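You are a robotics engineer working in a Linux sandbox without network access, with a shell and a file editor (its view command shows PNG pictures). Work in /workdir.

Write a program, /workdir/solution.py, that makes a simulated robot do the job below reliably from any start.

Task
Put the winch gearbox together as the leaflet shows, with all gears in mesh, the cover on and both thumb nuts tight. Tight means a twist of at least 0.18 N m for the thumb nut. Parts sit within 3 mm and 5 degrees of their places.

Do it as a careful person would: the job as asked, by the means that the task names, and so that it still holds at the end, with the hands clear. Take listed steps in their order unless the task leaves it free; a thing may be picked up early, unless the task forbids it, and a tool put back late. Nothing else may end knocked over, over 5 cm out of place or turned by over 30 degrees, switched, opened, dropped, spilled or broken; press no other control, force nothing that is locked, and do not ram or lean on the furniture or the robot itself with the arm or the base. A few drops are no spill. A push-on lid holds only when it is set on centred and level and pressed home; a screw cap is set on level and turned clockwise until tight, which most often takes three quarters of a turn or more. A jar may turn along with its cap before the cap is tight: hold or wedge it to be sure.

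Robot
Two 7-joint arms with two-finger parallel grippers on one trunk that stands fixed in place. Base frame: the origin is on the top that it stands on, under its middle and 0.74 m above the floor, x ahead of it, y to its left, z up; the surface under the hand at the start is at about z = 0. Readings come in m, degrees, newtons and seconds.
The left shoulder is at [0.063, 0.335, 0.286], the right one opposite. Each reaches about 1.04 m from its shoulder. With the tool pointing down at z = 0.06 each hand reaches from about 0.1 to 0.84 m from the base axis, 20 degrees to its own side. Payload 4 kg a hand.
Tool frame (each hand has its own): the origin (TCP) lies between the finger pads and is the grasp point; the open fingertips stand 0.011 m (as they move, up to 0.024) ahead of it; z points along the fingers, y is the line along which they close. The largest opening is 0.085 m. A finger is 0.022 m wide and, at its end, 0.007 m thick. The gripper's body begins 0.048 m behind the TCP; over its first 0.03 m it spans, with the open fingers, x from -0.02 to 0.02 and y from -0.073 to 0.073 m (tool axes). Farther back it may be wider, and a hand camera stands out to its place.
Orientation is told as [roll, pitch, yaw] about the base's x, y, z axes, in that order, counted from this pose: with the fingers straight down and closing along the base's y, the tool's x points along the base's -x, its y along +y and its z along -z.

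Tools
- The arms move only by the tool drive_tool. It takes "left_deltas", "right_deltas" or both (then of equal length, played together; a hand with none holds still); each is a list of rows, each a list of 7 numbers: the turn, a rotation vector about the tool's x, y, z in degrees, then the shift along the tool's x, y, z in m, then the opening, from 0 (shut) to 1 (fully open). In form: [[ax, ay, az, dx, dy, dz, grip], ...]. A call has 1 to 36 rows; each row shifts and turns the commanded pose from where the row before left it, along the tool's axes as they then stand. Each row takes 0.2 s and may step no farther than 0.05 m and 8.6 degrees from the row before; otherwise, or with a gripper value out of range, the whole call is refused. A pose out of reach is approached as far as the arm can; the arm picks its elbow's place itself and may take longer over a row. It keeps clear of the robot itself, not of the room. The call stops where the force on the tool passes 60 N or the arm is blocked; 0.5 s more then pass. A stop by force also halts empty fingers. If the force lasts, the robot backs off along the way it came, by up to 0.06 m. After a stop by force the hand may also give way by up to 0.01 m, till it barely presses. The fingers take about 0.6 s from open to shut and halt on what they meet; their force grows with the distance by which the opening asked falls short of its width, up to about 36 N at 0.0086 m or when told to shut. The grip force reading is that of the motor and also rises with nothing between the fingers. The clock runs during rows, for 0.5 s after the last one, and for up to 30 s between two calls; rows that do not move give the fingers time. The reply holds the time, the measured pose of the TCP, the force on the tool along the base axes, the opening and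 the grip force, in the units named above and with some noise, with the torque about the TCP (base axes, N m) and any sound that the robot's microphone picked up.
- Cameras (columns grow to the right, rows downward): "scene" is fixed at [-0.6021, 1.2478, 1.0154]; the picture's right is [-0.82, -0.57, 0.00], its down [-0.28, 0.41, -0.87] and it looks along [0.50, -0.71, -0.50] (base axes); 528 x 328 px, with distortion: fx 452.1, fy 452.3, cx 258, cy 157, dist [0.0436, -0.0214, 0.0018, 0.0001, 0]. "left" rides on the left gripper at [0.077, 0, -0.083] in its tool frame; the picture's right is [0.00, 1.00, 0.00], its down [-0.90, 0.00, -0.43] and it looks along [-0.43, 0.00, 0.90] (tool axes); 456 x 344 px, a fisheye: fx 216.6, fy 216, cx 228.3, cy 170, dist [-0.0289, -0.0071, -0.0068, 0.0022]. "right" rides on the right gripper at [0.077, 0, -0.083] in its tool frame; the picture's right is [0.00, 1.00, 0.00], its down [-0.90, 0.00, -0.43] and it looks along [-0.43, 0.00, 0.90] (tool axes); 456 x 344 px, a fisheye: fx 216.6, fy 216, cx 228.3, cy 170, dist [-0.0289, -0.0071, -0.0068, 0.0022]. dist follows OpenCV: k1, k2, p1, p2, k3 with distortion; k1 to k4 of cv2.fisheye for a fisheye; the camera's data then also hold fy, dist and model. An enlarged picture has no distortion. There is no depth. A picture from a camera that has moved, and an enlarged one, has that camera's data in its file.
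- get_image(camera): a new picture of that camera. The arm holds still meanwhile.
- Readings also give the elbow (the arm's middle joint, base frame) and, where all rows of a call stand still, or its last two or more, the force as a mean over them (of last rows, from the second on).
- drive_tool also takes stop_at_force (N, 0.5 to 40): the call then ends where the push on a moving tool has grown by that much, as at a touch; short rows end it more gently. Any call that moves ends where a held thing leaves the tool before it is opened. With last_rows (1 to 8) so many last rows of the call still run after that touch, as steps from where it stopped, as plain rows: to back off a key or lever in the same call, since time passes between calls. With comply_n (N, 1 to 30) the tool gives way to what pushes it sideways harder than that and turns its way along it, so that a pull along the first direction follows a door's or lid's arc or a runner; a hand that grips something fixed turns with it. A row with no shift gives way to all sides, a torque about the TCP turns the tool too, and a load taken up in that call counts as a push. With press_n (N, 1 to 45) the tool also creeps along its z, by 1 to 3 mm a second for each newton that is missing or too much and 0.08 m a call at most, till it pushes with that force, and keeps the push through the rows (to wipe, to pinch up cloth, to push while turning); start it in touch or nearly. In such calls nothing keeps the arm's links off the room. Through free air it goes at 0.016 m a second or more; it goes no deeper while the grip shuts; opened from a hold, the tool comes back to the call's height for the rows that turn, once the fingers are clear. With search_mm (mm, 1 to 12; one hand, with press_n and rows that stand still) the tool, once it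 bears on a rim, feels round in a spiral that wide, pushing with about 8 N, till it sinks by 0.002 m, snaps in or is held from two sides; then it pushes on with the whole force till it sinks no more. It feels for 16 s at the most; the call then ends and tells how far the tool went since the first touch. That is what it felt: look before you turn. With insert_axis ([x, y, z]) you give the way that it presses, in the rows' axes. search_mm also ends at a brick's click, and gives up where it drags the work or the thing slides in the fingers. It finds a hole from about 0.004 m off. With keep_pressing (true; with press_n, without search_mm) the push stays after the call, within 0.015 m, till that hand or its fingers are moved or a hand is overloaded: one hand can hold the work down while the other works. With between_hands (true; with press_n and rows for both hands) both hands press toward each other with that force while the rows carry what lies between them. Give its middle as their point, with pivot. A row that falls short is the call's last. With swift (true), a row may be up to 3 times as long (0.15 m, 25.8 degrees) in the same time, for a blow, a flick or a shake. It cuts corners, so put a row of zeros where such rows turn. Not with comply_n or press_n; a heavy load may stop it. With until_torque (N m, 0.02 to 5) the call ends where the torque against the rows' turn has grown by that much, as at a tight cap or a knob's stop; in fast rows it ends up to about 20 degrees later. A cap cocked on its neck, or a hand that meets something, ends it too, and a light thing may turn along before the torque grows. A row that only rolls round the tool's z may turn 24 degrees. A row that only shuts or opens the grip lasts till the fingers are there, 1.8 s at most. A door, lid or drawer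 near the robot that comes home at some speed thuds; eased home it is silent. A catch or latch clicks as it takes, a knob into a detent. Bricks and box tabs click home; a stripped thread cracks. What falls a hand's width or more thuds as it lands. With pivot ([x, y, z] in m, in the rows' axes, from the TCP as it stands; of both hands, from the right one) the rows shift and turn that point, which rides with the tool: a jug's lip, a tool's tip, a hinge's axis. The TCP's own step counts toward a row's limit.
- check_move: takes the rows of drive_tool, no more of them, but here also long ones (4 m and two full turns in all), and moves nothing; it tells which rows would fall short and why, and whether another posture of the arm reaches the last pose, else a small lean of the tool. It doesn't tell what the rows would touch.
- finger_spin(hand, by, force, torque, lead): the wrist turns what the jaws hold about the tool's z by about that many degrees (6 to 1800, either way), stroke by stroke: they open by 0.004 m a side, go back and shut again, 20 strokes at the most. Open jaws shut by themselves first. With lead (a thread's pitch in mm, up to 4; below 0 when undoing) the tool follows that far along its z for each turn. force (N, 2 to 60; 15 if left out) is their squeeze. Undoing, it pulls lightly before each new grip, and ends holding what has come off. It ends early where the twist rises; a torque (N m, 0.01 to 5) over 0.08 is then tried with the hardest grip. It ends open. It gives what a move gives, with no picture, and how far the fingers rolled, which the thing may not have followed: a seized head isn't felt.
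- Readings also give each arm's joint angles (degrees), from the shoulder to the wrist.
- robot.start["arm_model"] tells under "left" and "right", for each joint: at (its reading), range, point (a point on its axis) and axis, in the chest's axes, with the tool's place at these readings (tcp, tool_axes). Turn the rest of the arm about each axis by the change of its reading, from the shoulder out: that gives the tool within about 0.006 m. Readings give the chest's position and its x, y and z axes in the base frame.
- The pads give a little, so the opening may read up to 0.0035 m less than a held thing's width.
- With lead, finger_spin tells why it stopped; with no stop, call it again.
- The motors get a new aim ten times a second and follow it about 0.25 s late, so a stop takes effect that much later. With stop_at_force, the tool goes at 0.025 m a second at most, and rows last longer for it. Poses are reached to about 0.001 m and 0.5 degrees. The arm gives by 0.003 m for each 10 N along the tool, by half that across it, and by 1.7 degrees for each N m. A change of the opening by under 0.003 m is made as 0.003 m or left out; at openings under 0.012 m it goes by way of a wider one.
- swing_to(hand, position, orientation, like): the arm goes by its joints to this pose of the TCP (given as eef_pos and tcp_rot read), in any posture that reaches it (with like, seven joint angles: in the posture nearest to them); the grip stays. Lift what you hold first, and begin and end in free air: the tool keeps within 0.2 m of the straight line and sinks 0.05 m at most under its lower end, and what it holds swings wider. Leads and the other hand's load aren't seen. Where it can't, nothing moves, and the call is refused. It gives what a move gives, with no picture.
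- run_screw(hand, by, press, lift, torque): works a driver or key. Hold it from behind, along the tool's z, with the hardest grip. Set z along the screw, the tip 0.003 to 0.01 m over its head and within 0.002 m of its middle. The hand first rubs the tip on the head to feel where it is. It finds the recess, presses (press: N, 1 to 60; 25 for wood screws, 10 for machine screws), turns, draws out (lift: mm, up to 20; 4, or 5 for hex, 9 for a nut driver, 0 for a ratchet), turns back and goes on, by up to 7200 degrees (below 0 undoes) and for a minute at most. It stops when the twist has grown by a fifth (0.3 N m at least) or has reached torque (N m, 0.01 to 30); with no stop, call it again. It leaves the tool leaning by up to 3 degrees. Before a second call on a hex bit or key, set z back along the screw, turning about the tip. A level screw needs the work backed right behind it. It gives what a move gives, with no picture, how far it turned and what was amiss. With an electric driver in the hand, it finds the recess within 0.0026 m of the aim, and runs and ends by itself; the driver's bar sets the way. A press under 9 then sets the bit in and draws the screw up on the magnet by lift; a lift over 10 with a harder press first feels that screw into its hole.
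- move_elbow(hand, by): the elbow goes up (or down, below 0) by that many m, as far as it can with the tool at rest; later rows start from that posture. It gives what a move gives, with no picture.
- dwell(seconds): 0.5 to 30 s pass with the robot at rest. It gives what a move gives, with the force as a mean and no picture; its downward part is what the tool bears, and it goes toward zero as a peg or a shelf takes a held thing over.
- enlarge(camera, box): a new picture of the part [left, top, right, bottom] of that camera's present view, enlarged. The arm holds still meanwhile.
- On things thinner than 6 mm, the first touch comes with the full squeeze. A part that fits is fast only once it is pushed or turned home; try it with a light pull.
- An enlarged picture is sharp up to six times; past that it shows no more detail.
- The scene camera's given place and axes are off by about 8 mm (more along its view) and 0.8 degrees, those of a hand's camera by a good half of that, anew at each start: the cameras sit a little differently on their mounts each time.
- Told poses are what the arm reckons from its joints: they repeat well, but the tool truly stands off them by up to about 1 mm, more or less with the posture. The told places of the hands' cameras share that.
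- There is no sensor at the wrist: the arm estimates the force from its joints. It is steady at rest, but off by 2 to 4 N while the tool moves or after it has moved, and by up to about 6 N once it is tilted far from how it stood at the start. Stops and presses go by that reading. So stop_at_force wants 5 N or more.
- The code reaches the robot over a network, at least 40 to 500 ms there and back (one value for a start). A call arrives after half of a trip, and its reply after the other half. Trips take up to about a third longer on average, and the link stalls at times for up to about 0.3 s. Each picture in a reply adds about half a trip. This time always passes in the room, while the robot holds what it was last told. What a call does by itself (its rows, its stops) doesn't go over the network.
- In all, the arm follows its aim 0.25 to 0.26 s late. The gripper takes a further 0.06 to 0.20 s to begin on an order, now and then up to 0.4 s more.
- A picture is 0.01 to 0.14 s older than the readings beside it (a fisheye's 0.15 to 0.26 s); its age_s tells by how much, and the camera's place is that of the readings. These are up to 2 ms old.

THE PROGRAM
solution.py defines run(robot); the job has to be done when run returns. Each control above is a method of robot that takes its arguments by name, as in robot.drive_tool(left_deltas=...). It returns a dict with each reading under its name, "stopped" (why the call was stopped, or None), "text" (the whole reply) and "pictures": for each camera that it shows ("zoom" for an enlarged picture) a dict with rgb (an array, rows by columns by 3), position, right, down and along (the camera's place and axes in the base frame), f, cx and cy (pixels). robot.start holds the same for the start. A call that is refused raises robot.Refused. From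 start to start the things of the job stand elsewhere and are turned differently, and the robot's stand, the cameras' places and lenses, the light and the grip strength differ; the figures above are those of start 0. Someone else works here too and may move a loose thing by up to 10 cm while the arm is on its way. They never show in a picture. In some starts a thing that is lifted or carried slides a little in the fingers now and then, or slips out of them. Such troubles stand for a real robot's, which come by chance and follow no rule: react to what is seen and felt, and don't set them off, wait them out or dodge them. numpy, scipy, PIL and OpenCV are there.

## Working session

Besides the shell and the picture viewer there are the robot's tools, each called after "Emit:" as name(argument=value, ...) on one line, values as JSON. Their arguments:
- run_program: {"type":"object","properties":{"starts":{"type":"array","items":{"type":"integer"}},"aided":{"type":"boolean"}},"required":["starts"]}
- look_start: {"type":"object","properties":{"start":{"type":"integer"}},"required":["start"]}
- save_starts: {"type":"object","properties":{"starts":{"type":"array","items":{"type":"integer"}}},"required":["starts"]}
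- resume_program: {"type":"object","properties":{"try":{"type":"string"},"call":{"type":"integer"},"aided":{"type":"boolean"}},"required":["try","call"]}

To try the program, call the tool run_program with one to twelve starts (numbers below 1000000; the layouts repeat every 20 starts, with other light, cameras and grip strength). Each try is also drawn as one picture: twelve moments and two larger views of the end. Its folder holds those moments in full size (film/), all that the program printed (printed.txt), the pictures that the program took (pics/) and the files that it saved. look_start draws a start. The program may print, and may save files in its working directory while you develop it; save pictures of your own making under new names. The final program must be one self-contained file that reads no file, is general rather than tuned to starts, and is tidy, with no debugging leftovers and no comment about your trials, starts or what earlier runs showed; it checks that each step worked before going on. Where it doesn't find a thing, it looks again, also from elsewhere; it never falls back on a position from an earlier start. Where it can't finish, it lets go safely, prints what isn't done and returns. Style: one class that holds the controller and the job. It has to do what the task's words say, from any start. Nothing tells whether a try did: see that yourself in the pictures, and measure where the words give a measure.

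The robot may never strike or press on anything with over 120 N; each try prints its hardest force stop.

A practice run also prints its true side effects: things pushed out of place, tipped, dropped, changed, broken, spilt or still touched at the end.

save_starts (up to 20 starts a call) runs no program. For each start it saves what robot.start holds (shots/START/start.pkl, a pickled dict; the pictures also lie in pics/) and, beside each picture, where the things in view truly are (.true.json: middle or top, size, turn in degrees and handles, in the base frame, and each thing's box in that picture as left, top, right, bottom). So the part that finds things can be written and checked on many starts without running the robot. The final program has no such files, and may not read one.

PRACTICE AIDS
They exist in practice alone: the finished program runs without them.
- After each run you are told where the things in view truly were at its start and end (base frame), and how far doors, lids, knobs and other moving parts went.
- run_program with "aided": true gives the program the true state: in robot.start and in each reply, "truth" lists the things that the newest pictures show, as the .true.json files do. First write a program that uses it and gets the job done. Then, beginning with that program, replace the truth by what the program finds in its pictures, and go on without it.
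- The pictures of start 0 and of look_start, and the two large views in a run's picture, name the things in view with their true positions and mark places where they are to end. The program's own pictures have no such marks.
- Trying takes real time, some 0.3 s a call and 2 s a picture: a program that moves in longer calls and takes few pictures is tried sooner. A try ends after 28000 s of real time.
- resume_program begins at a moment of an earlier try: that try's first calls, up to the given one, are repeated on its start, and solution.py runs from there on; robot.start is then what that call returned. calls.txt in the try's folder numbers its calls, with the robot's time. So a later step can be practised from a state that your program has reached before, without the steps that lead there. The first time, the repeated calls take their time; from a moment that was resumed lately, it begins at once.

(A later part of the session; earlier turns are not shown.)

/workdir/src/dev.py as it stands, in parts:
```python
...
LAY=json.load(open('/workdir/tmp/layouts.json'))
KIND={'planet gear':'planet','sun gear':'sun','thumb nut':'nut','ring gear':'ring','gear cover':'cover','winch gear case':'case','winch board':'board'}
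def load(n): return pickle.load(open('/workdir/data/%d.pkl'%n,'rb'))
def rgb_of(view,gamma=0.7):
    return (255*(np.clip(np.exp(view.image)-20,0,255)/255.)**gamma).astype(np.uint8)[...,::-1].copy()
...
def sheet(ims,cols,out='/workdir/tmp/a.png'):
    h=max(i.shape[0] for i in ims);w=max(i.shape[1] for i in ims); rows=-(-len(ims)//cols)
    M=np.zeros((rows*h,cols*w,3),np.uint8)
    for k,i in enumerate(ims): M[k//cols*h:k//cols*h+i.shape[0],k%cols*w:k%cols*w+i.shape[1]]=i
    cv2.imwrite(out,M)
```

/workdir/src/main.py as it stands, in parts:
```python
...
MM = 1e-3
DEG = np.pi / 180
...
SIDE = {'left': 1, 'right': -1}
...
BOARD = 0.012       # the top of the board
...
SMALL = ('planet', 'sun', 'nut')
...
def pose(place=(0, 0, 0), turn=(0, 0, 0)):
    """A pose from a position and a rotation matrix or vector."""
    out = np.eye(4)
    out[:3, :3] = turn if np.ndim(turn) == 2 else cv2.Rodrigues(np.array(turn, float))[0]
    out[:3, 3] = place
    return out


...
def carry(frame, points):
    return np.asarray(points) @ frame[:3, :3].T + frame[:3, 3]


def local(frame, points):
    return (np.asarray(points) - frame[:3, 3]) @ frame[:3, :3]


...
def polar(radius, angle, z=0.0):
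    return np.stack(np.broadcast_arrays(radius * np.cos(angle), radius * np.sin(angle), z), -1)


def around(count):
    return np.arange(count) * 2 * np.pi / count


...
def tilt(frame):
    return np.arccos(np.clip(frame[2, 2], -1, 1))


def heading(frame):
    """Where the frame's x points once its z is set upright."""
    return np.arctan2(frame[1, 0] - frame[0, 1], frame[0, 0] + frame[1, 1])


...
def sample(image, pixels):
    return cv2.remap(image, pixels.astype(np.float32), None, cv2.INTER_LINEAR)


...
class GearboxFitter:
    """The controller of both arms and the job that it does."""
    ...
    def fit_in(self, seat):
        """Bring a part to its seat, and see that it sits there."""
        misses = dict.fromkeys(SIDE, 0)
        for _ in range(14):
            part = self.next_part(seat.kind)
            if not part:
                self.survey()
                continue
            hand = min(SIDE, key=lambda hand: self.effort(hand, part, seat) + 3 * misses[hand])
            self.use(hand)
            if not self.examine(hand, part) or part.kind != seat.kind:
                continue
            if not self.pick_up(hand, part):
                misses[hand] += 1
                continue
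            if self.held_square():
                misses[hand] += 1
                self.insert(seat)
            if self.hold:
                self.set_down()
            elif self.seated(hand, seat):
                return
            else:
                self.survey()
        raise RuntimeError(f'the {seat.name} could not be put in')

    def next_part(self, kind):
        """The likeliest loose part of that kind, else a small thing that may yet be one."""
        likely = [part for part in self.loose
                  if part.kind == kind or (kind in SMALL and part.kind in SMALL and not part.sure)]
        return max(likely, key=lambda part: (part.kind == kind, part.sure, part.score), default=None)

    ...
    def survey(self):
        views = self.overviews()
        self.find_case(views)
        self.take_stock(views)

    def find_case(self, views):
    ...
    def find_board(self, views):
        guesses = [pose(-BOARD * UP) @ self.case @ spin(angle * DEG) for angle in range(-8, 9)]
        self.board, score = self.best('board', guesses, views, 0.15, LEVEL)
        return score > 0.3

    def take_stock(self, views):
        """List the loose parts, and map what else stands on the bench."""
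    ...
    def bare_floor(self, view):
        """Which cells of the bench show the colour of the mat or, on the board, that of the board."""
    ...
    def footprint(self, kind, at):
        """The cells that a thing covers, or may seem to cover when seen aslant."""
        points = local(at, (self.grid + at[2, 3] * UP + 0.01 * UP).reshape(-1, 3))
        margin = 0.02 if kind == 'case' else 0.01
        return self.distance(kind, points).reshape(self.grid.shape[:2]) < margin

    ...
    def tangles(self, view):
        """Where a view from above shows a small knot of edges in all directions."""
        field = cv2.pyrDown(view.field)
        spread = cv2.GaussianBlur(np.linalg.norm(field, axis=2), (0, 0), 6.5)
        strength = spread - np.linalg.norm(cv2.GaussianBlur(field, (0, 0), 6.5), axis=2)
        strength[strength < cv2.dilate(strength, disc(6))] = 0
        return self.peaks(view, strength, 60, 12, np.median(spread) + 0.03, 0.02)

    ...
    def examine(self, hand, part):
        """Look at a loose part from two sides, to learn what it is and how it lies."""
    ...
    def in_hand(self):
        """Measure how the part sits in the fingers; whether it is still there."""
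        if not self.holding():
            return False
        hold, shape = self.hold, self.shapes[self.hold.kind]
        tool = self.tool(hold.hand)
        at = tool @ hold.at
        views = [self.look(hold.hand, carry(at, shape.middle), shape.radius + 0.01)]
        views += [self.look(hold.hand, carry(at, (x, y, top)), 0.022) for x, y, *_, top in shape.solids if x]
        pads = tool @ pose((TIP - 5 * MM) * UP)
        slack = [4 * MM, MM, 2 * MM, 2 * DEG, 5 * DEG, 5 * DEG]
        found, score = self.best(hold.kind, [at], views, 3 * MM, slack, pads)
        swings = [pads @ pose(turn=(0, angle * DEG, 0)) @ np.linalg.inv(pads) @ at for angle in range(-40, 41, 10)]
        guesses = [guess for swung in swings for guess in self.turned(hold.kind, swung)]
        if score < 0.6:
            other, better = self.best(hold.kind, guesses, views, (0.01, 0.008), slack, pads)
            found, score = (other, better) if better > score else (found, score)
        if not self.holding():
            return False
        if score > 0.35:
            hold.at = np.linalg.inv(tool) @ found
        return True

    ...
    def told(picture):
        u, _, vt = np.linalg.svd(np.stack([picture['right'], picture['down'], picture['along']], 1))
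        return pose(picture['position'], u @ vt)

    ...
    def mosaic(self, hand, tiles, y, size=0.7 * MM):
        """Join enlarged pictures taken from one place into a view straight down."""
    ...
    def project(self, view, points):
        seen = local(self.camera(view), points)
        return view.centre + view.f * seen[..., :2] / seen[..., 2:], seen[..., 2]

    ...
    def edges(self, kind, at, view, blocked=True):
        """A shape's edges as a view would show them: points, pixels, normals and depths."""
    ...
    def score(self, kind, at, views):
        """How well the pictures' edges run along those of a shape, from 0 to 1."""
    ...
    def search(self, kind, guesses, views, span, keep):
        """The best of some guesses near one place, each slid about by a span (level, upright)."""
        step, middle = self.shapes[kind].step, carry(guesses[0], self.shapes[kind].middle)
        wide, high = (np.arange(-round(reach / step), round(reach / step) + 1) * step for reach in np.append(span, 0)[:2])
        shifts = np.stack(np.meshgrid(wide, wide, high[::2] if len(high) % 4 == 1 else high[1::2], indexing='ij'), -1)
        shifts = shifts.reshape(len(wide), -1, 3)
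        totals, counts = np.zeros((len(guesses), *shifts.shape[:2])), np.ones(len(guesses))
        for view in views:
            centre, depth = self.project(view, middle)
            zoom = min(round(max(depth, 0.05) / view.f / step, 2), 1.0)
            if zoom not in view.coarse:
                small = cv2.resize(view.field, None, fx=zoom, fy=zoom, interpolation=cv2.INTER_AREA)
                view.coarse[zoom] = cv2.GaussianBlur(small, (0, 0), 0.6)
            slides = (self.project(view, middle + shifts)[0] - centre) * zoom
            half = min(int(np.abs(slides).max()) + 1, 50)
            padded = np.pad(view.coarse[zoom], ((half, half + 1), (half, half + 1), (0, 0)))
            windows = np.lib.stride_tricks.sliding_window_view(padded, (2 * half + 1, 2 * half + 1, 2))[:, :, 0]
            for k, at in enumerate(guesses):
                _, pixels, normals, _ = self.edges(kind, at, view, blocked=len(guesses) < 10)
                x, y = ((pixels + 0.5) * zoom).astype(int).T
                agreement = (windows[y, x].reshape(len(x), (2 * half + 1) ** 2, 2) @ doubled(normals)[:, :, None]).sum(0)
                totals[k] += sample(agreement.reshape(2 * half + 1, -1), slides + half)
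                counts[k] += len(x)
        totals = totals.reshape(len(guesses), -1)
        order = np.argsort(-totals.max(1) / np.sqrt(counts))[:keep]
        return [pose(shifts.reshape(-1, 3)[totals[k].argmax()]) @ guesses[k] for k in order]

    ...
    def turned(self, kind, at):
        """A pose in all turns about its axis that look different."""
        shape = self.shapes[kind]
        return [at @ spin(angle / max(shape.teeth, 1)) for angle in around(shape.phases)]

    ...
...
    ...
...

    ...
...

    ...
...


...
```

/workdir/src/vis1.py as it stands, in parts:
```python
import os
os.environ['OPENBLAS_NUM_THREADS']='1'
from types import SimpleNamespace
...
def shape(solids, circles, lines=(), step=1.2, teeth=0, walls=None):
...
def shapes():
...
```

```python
    def recognise(self, kind, views, point, tilts, span):
        """The best pose of a part whose middle is near a point, with its score."""
        shape = self.shapes[kind]
        guesses = [pose(point, polar(angle * DEG, toward)) @ pose(-shape.middle) for angle in tilts
                   for toward in around(max(1, round(24 * np.sin(angle * DEG))))]
        if shape.teeth:
            guesses = self.search(kind, guesses, views, span, 8 if kind in SMALL else 2)
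            guesses, span = [guess for at in guesses for guess in self.turned(kind, at)], 2 * shape.step
        return self.best(kind, guesses, views, span, FREE)

    # ---------------------------------------------------------------- planning

    def distance(self, kind, points):
        """About how far points, in a shape's own frame, lie outside it."""
        shape = self.shapes[kind]
        gaps = (np.abs(points * [1, 1, 0]) + points * UP - shape.slab).max(1) if shape.slab is not None else np.inf
        for x, y, inner, outer, bottom, top in shape.solids:
            radius = np.hypot(points[:, 0] - x, points[:, 1] - y)
            bore = inner - radius if inner > 0.01 else -1
            gaps = np.minimum(gaps, np.maximum(np.maximum(radius - outer, bore),
                                               np.maximum(points[:, 2] - top, bottom - points[:, 2])))
        return gaps

    def lowest(self, kind, at):
        return carry(at, self.shapes[kind].points)[:, 2].min()

    def cells(self, points):
        return (points[:, 1::-1] - self.grid[0, 0, 1::-1]) / (3 * MM)

    def clutter_gap(self, points):
        """How far points keep from the other things on the bench, taken as the taller the broader."""
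        room = sample(self.room, self.cells(points).clip(0, np.array(self.room.shape[::-1]) - 1)[None])[0]
        height = np.clip(0.065 + 3 * (-room - 0.03), 0.065, 0.28)
        return np.maximum(room, points[:, 2] - height).min()

    @staticmethod
    def hull(gap):
        """Points on the outside of the gripper and its camera, in the tool's frame."""
        pads = [(x, side * (gap / 2 + out), z) for x in np.linspace(-0.011, 0.011, 5) for side in (-1, 1)
                for z, thick in ((TIP, 0.007), (0.016, 0.0075), (0.008, 0.0085), (-0.004, 0.013), (-0.015, 0.02))
                for out in (0, thick)]
        links = product((-0.014, 0, 0.014), (-gap / 2 - 0.03, gap / 2 + 0.03), [-0.03])
        body = product((-0.02, 0.02), np.linspace(-0.073, 0.073, 11), (-0.048, -0.078))
        camera = product(np.linspace(0.045, 0.105, 6), np.linspace(-0.025, 0.025, 5), (-0.068, -0.11))
        wrist = product((-0.085, 0.085), (-0.045, 0.045), (-0.15, -0.2))
        return np.array([*pads, *links, *body, *camera, *wrist])

    def bearing(self, hand, frame):
        x, y, _ = carry(frame, -WRIST * UP) - self.shoulder[hand]
        return np.arctan2(y, x)

    def wind(self, hand, tool):
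        """How far the wrist is turned from having its camera point away from the shoulder."""
        return wrap(heading(tool @ FLIP) - self.bearing(hand, tool))

    def strain(self, hand, tool):
        """How awkward a pose is for an arm; infinite where it is plainly out of reach."""
        wrist = carry(tool, -WRIST * UP)
        reach = np.linalg.norm(wrist - self.shoulder[hand])
        squeeze = min(np.linalg.norm(wrist[:2]) - 0.15, np.linalg.norm((wrist - self.shoulder[OTHER[hand]])[:2]) - 0.2)
        wind, leaning = abs(self.wind(hand, tool)), tilt(tool @ FLIP)
        if not 0.255 < reach < 0.71 or squeeze < 0 or wind > 165 * DEG or leaning > 51 * DEG:
            return np.inf
        return ((wind / (110 * DEG)) ** 2 + (leaning / (35 * DEG)) ** 2
                + max(0.28 - reach, 0) / 0.03 + max(reach - 0.5, 0) / 0.2 + max(0.04 - squeeze, 0) / 0.04)

    def crowding(self, tool, gap, part):
        """A cost for how near the gripper comes to things; the part to be taken may be close."""
        points = carry(tool, self.hull(gap))
        things = [('case', self.case), ('board', self.board)]
        things += [(other.kind, other.at) for other in self.loose
                   if other is not part and np.linalg.norm(other.at[:3, 3] - tool[:3, 3]) < 0.25]
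        gaps = np.array([self.distance(kind, local(at, points)).min() for kind, at in things])
        own = self.distance(part.kind, local(part.at, points)).min() if part else 1
        firm = np.append(gaps, [points[:, 2].min(), own])
        loose = np.append(gaps, max(self.clutter_gap(points), -0.01))
        return 20 * np.maximum(1.5 - firm / MM, 0).sum() + 3 * (np.maximum(1 - loose / 0.008, 0) ** 2).sum()

    def choose(self, hand, options, part=None):
        """The cheapest option that keeps clear of things and that the arm can reach."""
        queue = [(option.cost + self.strain(hand, option.tool), k, False) for k, option in enumerate(options)]
        heapq.heapify(queue)
        refused = []
        while queue and queue[0][0] < 60 and len(refused) < 20:
            cost, k, weighed = heapq.heappop(queue)
            tool = options[k].tool
            if not weighed:
                heapq.heappush(queue, (cost + self.crowding(tool, options[k].gap, part), k, True))
            elif not any(np.abs(tool - other).max() < 0.1 for other in refused):
                if self.reachable(hand, tool):
                    return options[k]
                refused.append(tool)
        return None

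    def grasps(self, part, rough=False):
        """Ways to take a part; one that is not along its axis costs setting it down again."""
        shape, options = self.shapes[part.kind], []
        for grip in shape.grips:
            offset, width, low, high = grip
            along = np.outer(np.linspace(-0.5, 0.5, 9) * (high - low), UP)
            for azimuth, angle in product(around(12 if rough else 36), np.arange(-14, 15) * 10 * DEG):
                turn = spin(azimuth) @ pose((0, offset, (low + high) / 2), (0, angle, 0)) @ FLIP
                if (part.at @ turn)[2, 2] > -np.cos(51 * DEG) or (angle and part.kind not in SMALL):
                    continue
                square = width == shape.grips[0][1] and abs(angle) < 11 * DEG
                cost = abs(angle) / (10 * DEG) if square else 4 + 2 * (angle / (60 * DEG)) ** 2 + (angle < -35 * DEG)
                cost += 3 * np.sin(azimuth + np.pi / 2) ** 2 * (part.kind == 'cover')
                deep = (high - low) / 2 - 2.5 * MM
                shifts = product((0,) if square else (0, -4 * MM, 4 * MM), (deep, deep - 1.5 * MM, deep + 2 * MM))
                for k, (aside, depth) in enumerate([(0, deep)] if rough else shifts):
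                    x, _, z = (along @ turn[:3, :3] - [aside, 0, depth]).T
                    touch = ((np.abs(x) < 9.5 * MM) & (z < -0.5 * MM)).mean()
                    options.append(Record(cost=cost + 0.1 * k + 4 * max(0.65 - touch, 0), grip=grip, gap=width + 0.015,
                                          tool=part.at @ turn @ pose((aside, 0, depth - TIP))))
        return options

    def effort(self, hand, part, seat):
        """Roughly how hard it is for this arm to take a part and bring it to its seat."""
        over = pointing_down(carry(self.case, seat.place) + 0.04 * UP, 0)
        take = min((grasp.cost + self.strain(hand, grasp.tool) for grasp in self.grasps(part, True)), default=20)
        return min(take, 20) + min(self.strain(hand, over), 3) - 2 * SIDE[hand] * part.at[1, 3]

    def standings(self, gap, taken):
        """Ways to set the held part down on the board, clear of the other things."""
        hand, kind = self.hold.hand, self.hold.kind
        spots = carry(self.board, [(x, y, BOARD + 0.01) for x in np.arange(-0.12, 0.121, 0.02)
                                   for y in np.arange(-0.36, 0.361, 0.02)])
        radius = self.shapes[kind].radius
        free = np.minimum(-self.distance('board', local(self.board, spots - UP)) + 0.01,
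                          sample(self.room, self.cells(spots)[None])[0])
        for thing, at in [('case', self.case)] + [(part.kind, part.at) for part in self.loose]:
            free = np.minimum(free, self.distance(thing, local(at, spots)))
        for spot in taken:
            free = np.minimum(free, np.linalg.norm(spots - spot, axis=1) - 0.05)
        reach = np.linalg.norm(spots[:, :2] - self.shoulder[hand][:2], axis=1)
        costs = (np.maximum(radius + 0.04 - free, 0) / 0.01 + np.maximum(np.abs(reach - 0.42) - 0.12, 0) / 0.02
                 + np.linalg.norm(spots[:, :2] - self.tool(hand)[:2, 3], axis=1) / 0.2)
        options, hull = [], self.hull(gap)
        for k, azimuth, limit in product([k for k in np.argsort(costs)[:16] if free[k] > radius + 0.005],
                                         around(12), (50 * DEG, 40 * DEG, 30 * DEG)):
            tool = spin(azimuth) @ np.linalg.inv(self.hold.at)
            rest = max(tilt(tool @ FLIP) - limit, 0)
            tool = pose(turn=-unit(lean(tool @ FLIP)) * rest) @ tool
            at = tool @ self.hold.at
            bottom = self.lowest(kind, at)
            drop = max(bottom + 2 * MM - carry(tool, hull)[:, 2].min(), 0)
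            middle = carry(at, self.shapes[kind].middle)
            place = [*(spots[k] - middle)[:2], BOARD + drop - bottom]
            options.append(Record(cost=costs[k] + rest / (8 * DEG) + drop / (2 * MM), gap=gap, drop=drop,
                                  tool=pose(place) @ tool))
        return options

    # ---------------------------------------------------------------- moving

    def tool(self, hand):
        roll, pitch, yaw = np.radians(self.now[hand + '_tcp_rot'])
        return (pose(self.now[hand + '_eef_pos'], yaw * UP) @ pose(turn=(0, pitch, 0))
                @ pose(turn=(roll, 0, 0)) @ spin(np.pi) @ FLIP)

    def drive(self, hand, rows, **guard):
        """Play rows with the present opening; whether they ran to their end."""
        for first in range(0, len(rows), 36):
            deltas = [[*map(float, row), float(self.grip[hand])] for row in rows[first:first + 36]]
            self.now = self.robot.drive_tool(**{hand + '_deltas': deltas}, **guard)
            if self.now['stopped']:
                return False
        return True

    def between(self, hand, start, goal, stride, turn):
        """Poses on a straight way, with the wrist turning the way that does not wind it up."""
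        swing = (self.wind(hand, goal) - self.wind(hand, start)
                 + wrap(self.bearing(hand, goal) - self.bearing(hand, start)))
        shift, leaning = goal[:3, 3] - start[:3, 3], lean(goal @ FLIP) - lean(start @ FLIP)
        count = int(max(np.linalg.norm(shift) / stride, (abs(swing) + np.linalg.norm(leaning)) / turn)) + 1
        return [pointing_down(start[:3, 3] + t * shift, heading(start @ FLIP) + t * swing, lean(start @ FLIP) + t * leaning)
                for t in np.arange(1, count + 1) / count]

    def rows(self, hand, stations, stride, turn=8 * DEG, rest=1):
        rows, last = [], self.tool(hand)
        for station in stations:
            for tool in self.between(hand, last, station, stride, turn):
                step, last = np.linalg.inv(last) @ tool, tool
                rows.append([*cv2.Rodrigues(step[:3, :3])[0].ravel() / DEG, *step[:3, 3]])
            rows += [[0] * 6] * rest
        return rows

    def move(self, hand, *stations, stride=0.035, **guard):
        return self.drive(hand, self.rows(hand, stations, stride) + [[0] * 6], **guard)

    def clear_aloft(self, hand, tool):
        return (np.linalg.norm(carry(tool, -WRIST * UP) - self.shoulder[hand]) > 0.255
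                and self.clutter_gap(carry(tool, self.hull(self.grip[hand] * OPENING))) > 0.02)

    def route(self, hand, goal):
        """Stations up, across and down to a goal, no higher than the things and the arm call for."""
        for height in np.arange(CARRY, 0.36, 0.04):
            up, over = (pose(max(height - tool[2, 3], 0) * UP) @ tool for tool in (self.tool(hand), goal))
            if all(self.clear_aloft(hand, tool) for tool in self.between(hand, up, over, 0.04, 25 * DEG)[:-1]):
                break
        return [up] * (up[2, 3] > self.tool(hand)[2, 3]) + [over] * (over[2, 3] > goal[2, 3]) + [goal]

    def reachable(self, hand, goal):
        rows = self.rows(hand, self.route(hand, goal @ pose(-0.045 * UP)) + [goal], 0.08, 30 * DEG, 0)
        reply = self.robot.check_move(**{hand + '_deltas': [[*map(float, row), 1.0] for row in rows[:36]]})
        return not any('fall short' in key for key in reply)

    def travel(self, hand, goal):
        """Go to a pose in free air; whether the tool got there."""
        for _ in range(2):
            if not self.move(hand, *self.route(hand, goal)) and self.hold:
                return False
            if np.abs(self.tool(hand) - goal)[:3].max(0) @ [0.05, 0.05, 0.05, 1] < 0.006:
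                return True
        return False

    def rise(self, hand):
        self.move(hand, pose(max(CARRY - self.tool(hand)[2, 3], 0) * UP) @ self.tool(hand))

    def fingers(self, hand, gap):
        self.grip[hand] = min(gap / OPENING, 1.0)
        self.drive(hand, [[0] * 6])

    def let_go(self, hand, gap):
        self.fingers(hand, gap)
        self.hold = None
        self.move(hand, self.tool(hand) @ pose(-0.025 * UP), stride=5 * MM)
        self.rise(hand)

    def unwind(self, hand):
        """Lift the tool a little and turn the wrist's last joint to the middle of its range."""
        model = self.robot.start['arm_model'][hand]
        turn = -self.now[hand + '_joint angles'][6] * np.sign(np.dot(model['axis'][6], model['tool_axes'][2]))
        self.drive(hand, [[0, 0, turn / 10, 0, 0, -0.005]] * 10 + [[0] * 6])

    def park(self, hand):
        rest = pointing_down((0.33, SIDE[hand] * 0.53, 0.33), 0)
        if np.linalg.norm(self.tool(hand)[:3, 3] - rest[:3, 3]) > 0.02:
            self.travel(hand, rest)

    def use(self, hand):
        self.park(OTHER[hand])


def run(robot):
    GearboxFitter(robot).work()
```

```text
New file created successfully at /workdir/src/main.py
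```

```bash
cd /workdir/src; df -h /workdir | tail -1; du -sh ../runs; ls ../runs/016_start32/pics | head -8; cat ../runs/016_start32/pics/$(ls ../runs/016_start32/pics | grep zoom.json | head -1); echo; head -12 ../runs/016_start32/calls.txt | cut -c1-150
python3 - <<'E'
s=open('main.py').read()
s=s.replace("(angle < -35 * DEG)","(angle > 35 * DEG)")
s=s.replace('''        for _ in range(14):
            part = self.next_part(seat.kind)
            if not part:
                self.survey()
                continue
            hand = min(SIDE, key=lambda hand: self.effort(hand, part, seat) + 3 * misses[hand])
            self.use(hand)
            if not self.examine(hand, part) or part.kind != seat.kind:
                continue
            if not self.pick_up''','''        for _ in range(12):
            hand, part = self.find_part(seat, misses)
            if not self.pick_up''')
s=s.replace('''    def next_part(self, kind):
''','''    def find_part(self, seat, misses):
        """A loose part for the seat, seen from close by, and the hand that is to take it."""
        for _ in range(4):
            while part := self.next_part(seat.kind):
                hand = min(SIDE, key=lambda hand: self.effort(hand, part, seat) + 3 * misses[hand])
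                self.use(hand)
                found = self.examine(hand, part)
                if found and part.kind == seat.kind:
                    return hand, part
                if not found and part.score > 0.45:
                    break
            self.survey()
        raise RuntimeError(f'no {seat.name} was found')

    def next_part(self, kind):
''')
s=s.replace('''        swings = [pads @ pose(turn=(0, angle * DEG, 0)) @ np.linalg.inv(pads) @ at for angle in range(-40, 41, 10)]
        guesses = [guess for swung in swings for guess in self.turned(hold.kind, swung)]
        if score < 0.6:
''','''        if score < 0.6:
            swings = [pads @ pose(turn=(0, angle * DEG, 0)) @ np.linalg.inv(pads) @ at for angle in range(-40, 41, 10)]
            guesses = [guess for swung in swings for guess in self.turned(hold.kind, swung)]
''')
s=s.replace('''        wide, high = (np.arange(-round(reach / step), round(reach / step) + 1) * step for reach in np.append(span, 0)[:2])
        shifts = np.stack(np.meshgrid(wide, wide, high[::2] if len(high) % 4 == 1 else high[1::2], indexing='ij'), -1)
        shifts = shifts.reshape(len(wide), -1, 3)
''','''        wide, high = (np.arange(-count, count + 1) * step for count in np.round(np.append(span, 0)[:2] / step / [1, 2]))
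        shifts = np.stack(np.meshgrid(wide, wide, 2 * high, indexing='ij'), -1).reshape(len(wide), -1, 3)
''')
open('main.py','w').write(s)
E
cat > off.py <<'E'
import os; os.environ['OPENBLAS_NUM_THREADS']='1'
from main import *
from dev import *
import time
cv2.setNumThreads(1)
START=pickle.load(open('/workdir/shots/0/start.pkl','rb'))
def fresh(): return GearboxFitter(Record(start=START))
def overlay(e,view,items,scale=1.,box=None,text=''):
    im=rgb_of(view); x0,y0,x1,y1=box or (0,0,im.shape[1],im.shape[0]); x0=max(x0,0);y0=max(y0,0)
    im=cv2.resize(im[y0:y1,x0:x1],None,fx=scale,fy=scale,interpolation=cv2.INTER_CUBIC if scale>=1 else cv2.INTER_AREA)
    for kind,at in items:
        for u in e.edges(kind,at,view)[1]:
            x,y=np.round((u-[x0,y0]+.5)*scale-.5).astype(int)
            if 0<=x<im.shape[1] and 0<=y<im.shape[0]: im[y:y+1+(scale>.7),x:x+1+(scale>.7)]={'cover':(255,255,0),'nut':(0,255,255),'sun':(0,0,255)}.get(kind,(255,0,255))
    cv2.putText(im,text,(3,12),0,0.42,(0,255,255))
    return im
E
cat > t6.py <<'E'
from off import *
M=pickle.load(open('/workdir/data/mounts.pkl','rb'))
ims=[]
for n in map(int,sys.argv[1:]):
    L=load(n); e=fresh(); t=time.time()
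    V=[e.mosaic(h,[l['pic'] for l in L if l['tag']=='tile' and l['hand']==h],y) for h,y in(('left',.2),('right',-.32))]
    t1=time.time(); ok=e.find_case(V); t2=time.time()
    T=LAY[n-20]; c=[t for t in T if t['name']=='winch gear case'][0]['centre']
    print(n,'case',ok,np.round((e.case[:2,3]-c[:2])/MM),round(heading(e.case)/DEG),round(max(e.score('case',e.case,[v]) for v in V),2),end=' ')
    e.mount={h:M[n,h] for h in SIDE}; e.case=pose((*c[:2],BOARD)); ok=e.find_board(V); t3=time.time()
    print('board',ok,np.round((e.board[:2,3]-c[:2])/MM+[30,0],1),round(heading(e.board)/DEG,1),round(e.score('board',e.board,V),2),end=' ')
    e.take_stock(V); print('t %.1f %.1f %.1f %.1f'%(t1-t,t2-t1,t3-t2,time.time()-t3))
    out=[]; left=[t for t in T if KIND.get(t['name']) in SMALL+('ring','cover')]
    for p in e.loose:
        m=carry(p.at,e.shapes[p.kind].middle); tr=min(T,key=lambda t:np.linalg.norm(m-t['centre'])); d=np.linalg.norm(m-tr['centre'])
        if d<0.02 and tr in left: left.remove(tr); out.append('%s%s %.2f %dmm%s'%(p.kind,'' if KIND[tr['name']]==p.kind else '!WRONG',p.score,d/MM,' t%d/%d'%(tilt(p.at)/DEG,tr['tilt']) if tr['tilt'] else ''))
        else: out.append('JUNK %s %.2f (%.2f %.2f)'%(p.kind,p.score,*m[:2]))
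    print('    ',', '.join(out),'MISSED' if left else '',[(t['name'],t['centre'],t['tilt']) for t in left] or '')
    if len(ims)<6:
        ims+=[overlay(e,v,[(p.kind,p.at) for p in e.loose]+[('case',e.case),('board',e.board)],0.42) for v in V]
        ims.append(cv2.cvtColor(np.uint8(np.clip(128+e.room*3000,0,255)*((e.room>0)*.5+.5))[::-1,::-1],cv2.COLOR_GRAY2BGR))
sheet(ims,3)
E
python3 t6.py 20 26
```

```text
/dev/vda        252G  1.9G   80G   3% /
201M	../runs

1 5.6 s drive_tool
2 11.2 s drive_tool
3 11.3 s get_image
4 11.5 s enlarge
5 11.7 s enlarge
6 11.9 s enlarge
7 12.1 s enlarge
8 12.2 s enlarge
9 12.4 s enlarge
10 12.6 s get_image
11 12.8 s enlarge
12 12.9 s enlarge
20 case True [ 1. -6.] 0 0.72 board True [1.4 1.7] 0.0 0.8 t 2.1 6.4 0.4 44.2
     cover 0.85 5mm, ring 0.81 1mm, nut 0.82 12mm, planet 0.75 4mm, nut!WRONG 0.74 8mm, nut!WRONG 0.73 7mm, JUNK nut 0.70 (0.46 -0.59), sun 0.65 5mm, JUNK nut 0.60 (0.38 -0.36), JUNK nut 0.58 (0.37 0.10), JUNK nut 0.50 (0.33 -0.21), nut 0.45 11mm t30/54, JUNK nut 0.42 (0.39 0.19), JUNK nut 0.42 (0.35 -0.13), JUNK nut 0.38 (0.35 0.03), JUNK nut 0.37 (0.20 0.39), JUNK nut 0.37 (0.41 0.05), JUNK nut 0.36 (0.21 0.44), JUNK nut 0.36 (0.37 0.19), JUNK nut 0.36 (0.17 -0.55), JUNK nut 0.34 (0.41 -0.15), JUNK nut 0.33 (0.38 -0.05), JUNK nut 0.33 (0.32 0.37), JUNK nut 0.33 (0.39 -0.08), JUNK nut 0.33 (0.43 0.11), JUNK nut 0.32 (0.29 -0.51), JUNK nut 0.32 (0.44 -0.40), JUNK nut 0.32 (0.44 0.31), JUNK nut 0.32 (0.35 -0.05), JUNK nut 0.31 (0.10 -0.01), JUNK nut 0.31 (0.44 -0.56), JUNK nut 0.31 (0.33 -0.02), JUNK nut 0.31 (0.49 -0.10), JUNK nut 0.30 (0.20 -0.40), JUNK nut 0.30 (0.28 -0.15), JUNK nut 0.30 (0.28 0.05), JUNK nut 0.29 (0.06 -0.65), JUNK nut 0.29 (0.49 0.08), JUNK nut 0.29 (0.20 0.31), JUNK nut 0.28 (0.41 0.01), JUNK nut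 0.27 (0.50 -0.30), JUNK nut 0.27 (0.34 0.10), JUNK nut 0.27 (0.33 -0.08), JUNK nut 0.27 (0.46 -0.31), JUNK nut 0.26 (0.31 0.49), JUNK nut 0.25 (0.33 0.49), JUNK nut 0.25 (0.29 0.39)  
26 case True [6. 6.] 0 0.86 board True [0.8 1.5] 0.1 0.8 t 1.5 5.2 0.5 48.0
     cover 0.88 3mm, ring 0.80 0mm, nut 0.90 3mm, nut 0.88 17mm, nut!WRONG 0.75 8mm, JUNK nut 0.72 (0.46 -0.54), nut!WRONG 0.69 7mm, JUNK nut 0.68 (0.43 -0.30), planet 0.60 2mm t22/23, sun 0.59 3mm, JUNK nut 0.54 (0.27 -0.29), JUNK nut 0.41 (0.20 0.49), JUNK nut 0.41 (0.09 0.01), JUNK nut 0.41 (0.32 0.42), JUNK nut 0.39 (0.40 0.24), JUNK nut 0.38 (0.35 0.09), JUNK nut 0.38 (0.10 -0.01), JUNK nut 0.37 (0.17 -0.49), JUNK nut 0.37 (0.31 0.38), JUNK nut 0.36 (0.39 -0.03), JUNK nut 0.35 (0.42 -0.50), JUNK nut 0.35 (0.19 0.44), JUNK nut 0.34 (0.41 -0.10), JUNK nut 0.34 (0.36 -0.30), JUNK nut 0.33 (0.43 -0.36), JUNK nut 0.33 (0.41 0.10), JUNK nut 0.32 (0.43 0.35), JUNK nut 0.32 (0.10 0.60), JUNK nut 0.32 (0.35 0.01), JUNK nut 0.32 (0.32 0.23), JUNK nut 0.31 (0.28 -0.11), JUNK nut 0.31 (0.33 0.03), JUNK nut 0.30 (0.32 0.17), JUNK nut 0.30 (0.38 0.00), JUNK nut 0.30 (0.20 -0.36), JUNK nut 0.29 (0.33 0.53), JUNK nut 0.29 (0.33 -0.03), JUNK nut 0.29 (0.49 0.02), JUNK nut 0.29 (0.41 0.21), JUNK nut 0.28 (0.29 -0.46), JUNK nut 0.28 (0.31 0.21), JUNK nut 0.28 (0.35 -0.07), JUNK nut 0.27 (0.17 -0.31), JUNK nut 0.27 (0.07 -0.60), JUNK nut 0.27 (0.50 0.23), JUNK nut 0.26 (0.38 0.15), JUNK nut 0.25 (0.20 0.35), JUNK nut 0.25 (0.24 0.47)  ls: cannot access '../runs/016_start32/pics': No such file or directory
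ls: cannot access '../runs/016_start32/pics': No such file or directory
cat: ../runs/016_start32/pics/: No such file or directory
```

View /workdir/tmp/a.png

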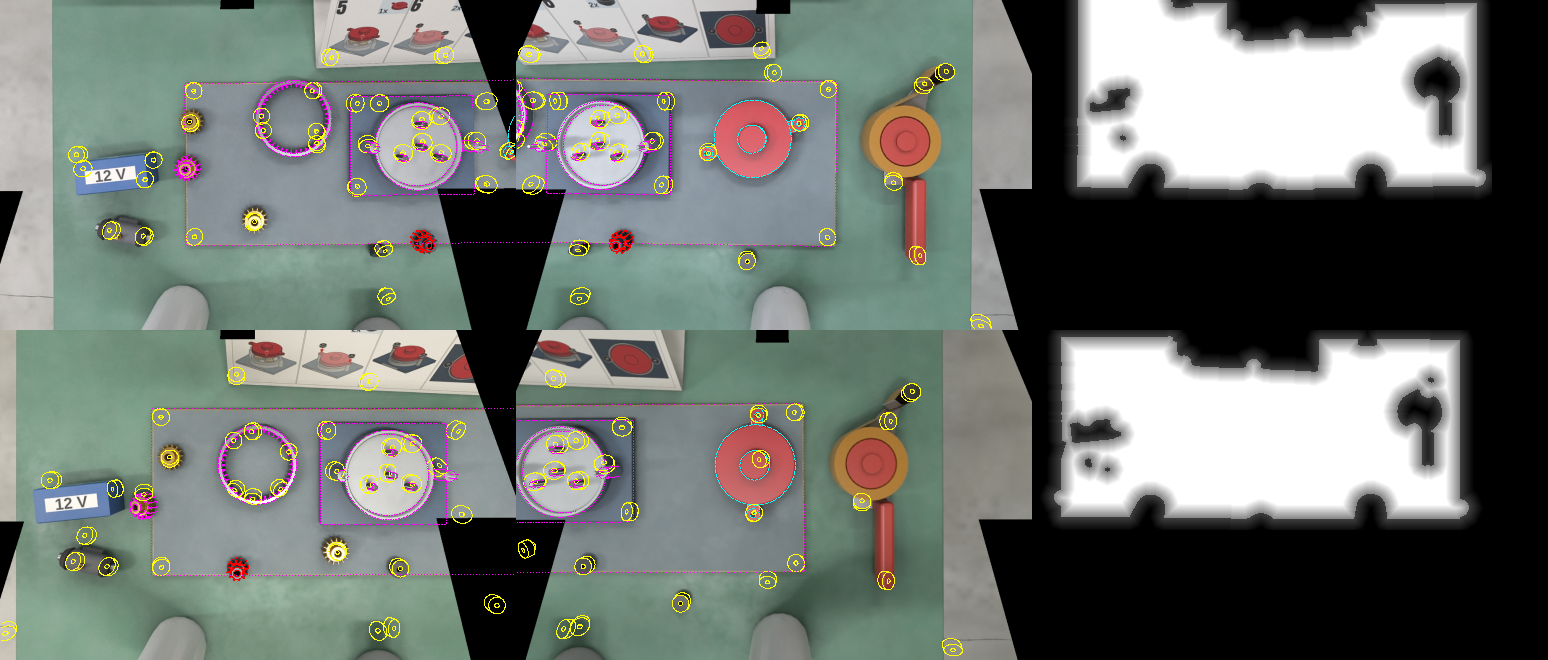

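```bash
cd /workdir/src; cat > t7.py <<'E'
from off import *
M=pickle.load(open('/workdir/data/mounts.pkl','rb'))
R=[]
for n in range(20,40):
    L=load(n); e=fresh(); T=LAY[n-20]; c=[t for t in T if t['name']=='winch gear case'][0]['centre']
    V=[e.mosaic(h,[l['pic'] for l in L if l['tag']=='tile' and l['hand']==h],y) for h,y in(('left',.2),('right',-.32))]
    e.mount={h:M[n,h] for h in SIDE}; e.case=pose((*c[:2],BOARD)); e.board=pose((c[0]-.03,c[1],0))
    big=[('case',e.case)]+[(KIND[t['name']],pose((*t['centre'][:2],BOARD),UP*t['yaw']*DEG)) for t in T if KIND.get(t['name']) in('ring','cover')]
    bare=np.any([e.bare_floor(v) for v in V],0)
    for k,at in big: bare|=e.footprint(k,at)
    for v in V:
        field=cv2.pyrDown(v.field); mag=np.linalg.norm(field,axis=2)
        spread=cv2.GaussianBlur(mag,(0,0),6.5); st=spread-np.linalg.norm(cv2.GaussianBlur(field,(0,0),6.5),axis=2)
        for s in e.tangles(v):
            u=e.project(v,s)[0]; tr=min(T,key=lambda t:np.linalg.norm(s[:2]-t['centre'][:2])); d=np.linalg.norm(s[:2]-tr['centre'][:2])
            kind=KIND.get(tr['name']) if d<0.016 and KIND.get(tr['name']) in SMALL else 'junk'
            ring=sample(bare.astype(np.float32),e.cells(s+polar(0.033,around(24)))[None]).mean()
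            dbig=min(e.distance(k,local(at,[s]))[0] for k,at in big)
            col=sample(v.image,e.project(v,s+polar(np.array([[.004],[.008],[.011]]),around(12)))[0]).reshape(-1,3)
            R.append((kind,n,sample(st,u[None,None]/2)[0,0],ring,dbig,np.median(col[:,0]-col[:,2]),np.median(col[:,1]-col[:,2]),np.median(spread),d,s[0],s[1],np.linalg.norm(s[:2]-v.told[:2,3])))
pickle.dump(R,open('/workdir/tmp/R.pkl','wb'))
np.set_printoptions(precision=2,suppress=True,linewidth=170)
for k in SMALL+('junk',):
    A=np.array([r[1:] for r in R if r[0]==k and (k!='junk' or (r[3]>.45 and r[4]>0.016))]); print(k,len(A)); print(np.percentile(A[:,1:8],[0,2,10,50,90,98,100],axis=0).T*[[1],[1],[1],[1],[1],[1],[1000]])
J=np.array([r[1:] for r in R if r[0]=='junk' and r[3]>.45 and r[4]>0.016]); print(J[np.argsort(-J[:,1])][:120:5])
J=np.array([r[1:] for r in R if r[0]=='nut']); print(J[np.argsort(J[:,1])][:10])
E
python3 t7.py
```

```text
planet 69
[[ 0.47  0.51  0.58  0.67  0.73  0.74  0.74]
 [ 0.58  0.66  0.8   0.92  1.    1.    1.  ]
 [ 0.04  0.05  0.07  0.11  0.15  0.16  0.18]
 [ 0.18  0.21  0.43  0.87  1.01  1.12  1.14]
 [ 0.12  0.15  0.34  0.66  0.74  0.79  0.82]
 [ 0.08  0.08  0.09  0.11  0.14  0.18  0.2 ]
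 [ 0.9   0.96  2.22  5.21 11.55 13.63 15.97]]
sun 27
[[ 0.47  0.49  0.54  0.65  0.68  0.68  0.68]
 [ 0.82  0.86  0.92  0.97  1.    1.    1.  ]
 [ 0.03  0.04  0.06  0.09  0.15  0.16  0.16]
 [-0.16 -0.16 -0.14 -0.03  0.04  0.06  0.06]
 [-0.1  -0.09 -0.08 -0.03  0.02  0.03  0.03]
 [ 0.09  0.1   0.11  0.13  0.16  0.18  0.2 ]
 [ 1.4   1.4   1.94  4.94 11.76 12.6  12.95]]
nut 44
[[ 0.31  0.37  0.4   0.47  0.52  0.6   0.67]
 [ 0.87  0.88  0.91  0.97  1.    1.    1.  ]
 [ 0.04  0.04  0.04  0.09  0.12  0.13  0.13]
 [-0.13 -0.13 -0.11  0.    0.06  0.12  0.12]
 [-0.07 -0.06 -0.04  0.01  0.06  0.09  0.11]
 [ 0.09  0.1   0.11  0.14  0.16  0.2   0.2 ]
 [ 0.83  1.12  2.2   6.32 12.02 12.98 14.38]]
junk 713
[[  0.12   0.14   0.17   0.3    0.48   0.55   0.64]
 [  0.45   0.46   0.52   0.74   0.98   1.     1.  ]
 [  0.02   0.03   0.08   0.17   0.3    0.4    0.43]
 [ -0.81  -0.73  -0.22  -0.06   0.13   0.67   1.05]
 [ -0.45  -0.4   -0.06   0.11   0.2    0.24   0.63]
 [  0.08   0.08   0.09   0.12   0.16   0.2    0.2 ]
 [  2.24  10.36  28.27  96.68 227.67 322.24 418.14]]
[[23.    0.64  0.71  0.09 -0.12  0.11  0.15  0.02  0.45  0.27  0.1 ]
 [34.    0.59  0.74  0.1  -0.07  0.15  0.1   0.03  0.37  0.22  0.02]
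 [36.    0.57  0.66  0.16 -0.62 -0.27  0.12  0.08  0.28  0.28  0.13]
 [28.    0.55  0.75  0.24  0.01  0.    0.14  0.02  0.2   0.4   0.27]
 [28.    0.54  0.75  0.28  0.02  0.    0.14  0.03  0.2   0.45  0.3 ]
 [21.    0.53  0.75  0.24  0.06  0.04  0.13  0.02  0.2   0.35  0.23]
 [22.    0.52  0.75  0.24 -0.02 -0.02  0.12  0.02  0.2   0.4   0.27]
 [28.    0.51  0.75  0.22  0.01  0.07  0.14  0.04  0.2   0.38  0.25]
 [30.    0.51  0.77  0.27 -0.03 -0.02  0.11  0.03  0.2   0.35  0.23]
 [35.    0.5   0.81  0.14 -0.1  -0.03  0.09  0.02  0.18  0.14  0.21]
 [32.    0.5   0.76  0.27 -0.12 -0.06  0.12  0.03  0.21  0.35  0.22]
 [36.    0.5   0.75  0.22  0.01  0.01  0.12  0.16  0.14  0.3   0.25]
 [33.    0.49  0.59  0.06  0.09  0.08  0.11  0.12  0.48  0.08  0.16]
 [32.    0.48  0.69  0.17 -0.67 -0.31  0.12  0.06  0.33  0.28  0.09]
 [21.    0.48  0.71  0.18  0.27  0.12  0.16  0.24  0.46 -0.63  0.32]
 [26.    0.48  0.82  0.22  0.88  0.15  0.14  0.28  0.16 -0.5   0.28]
 [27.    0.47  0.79  0.23 -0.11 -0.03  0.11  0.02  0.2   0.35  0.23]
 [38.    0.47  0.78  0.23 -0.    0.01  0.09  0.1   0.14  0.25  0.24]
 [33.    0.47  0.77  0.24  0.    0.04  0.11  0.04  0.2   0.28  0.2 ]
 [27.    0.46  0.78  0.22 -0.08  0.    0.11  0.04  0.2   0.33  0.22]
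 [29.    0.46  0.74  0.11  0.88  0.63  0.09  0.02  0.45  0.17  0.08]
 [20.    0.46  0.72  0.25 -0.01 -0.02  0.1   0.02  0.2   0.4   0.26]
 [27.    0.45  0.67  0.17 -0.76 -0.36  0.11  0.05  0.33  0.33  0.14]
 [32.    0.45  0.83  0.19 -0.17  0.13  0.12  0.23  0.07  0.01  0.36]]
[[35.    0.31  1.    0.04 -0.07 -0.02  0.09  0.01  0.22 -0.08  0.32]
 [30.    0.38  0.99  0.09  0.04  0.04  0.12  0.01  0.17  0.01  0.39]
 [37.    0.38  0.94  0.09  0.01  0.11  0.16  0.01  0.17 -0.22  0.23]
 [30.    0.38  1.    0.08  0.01  0.    0.12  0.01  0.22 -0.44  0.2 ]
 [34.    0.4   1.    0.08 -0.13 -0.06  0.13  0.01  0.24 -0.35  0.14]
 [27.    0.42  0.91  0.06  0.03  0.03  0.11  0.    0.2  -0.19  0.22]
 [32.    0.44  0.87  0.07 -0.04 -0.02  0.14  0.    0.2  -0.49  0.24]
 [31.    0.44  1.    0.04  0.01 -0.    0.13  0.    0.17 -0.02  0.3 ]
 [34.    0.44  1.    0.04 -0.13 -0.05  0.13  0.    0.22 -0.06  0.3 ]
 [25.    0.45  0.92  0.11 -0.11 -0.03  0.13  0.01  0.18 -0.33  0.2 ]]
```

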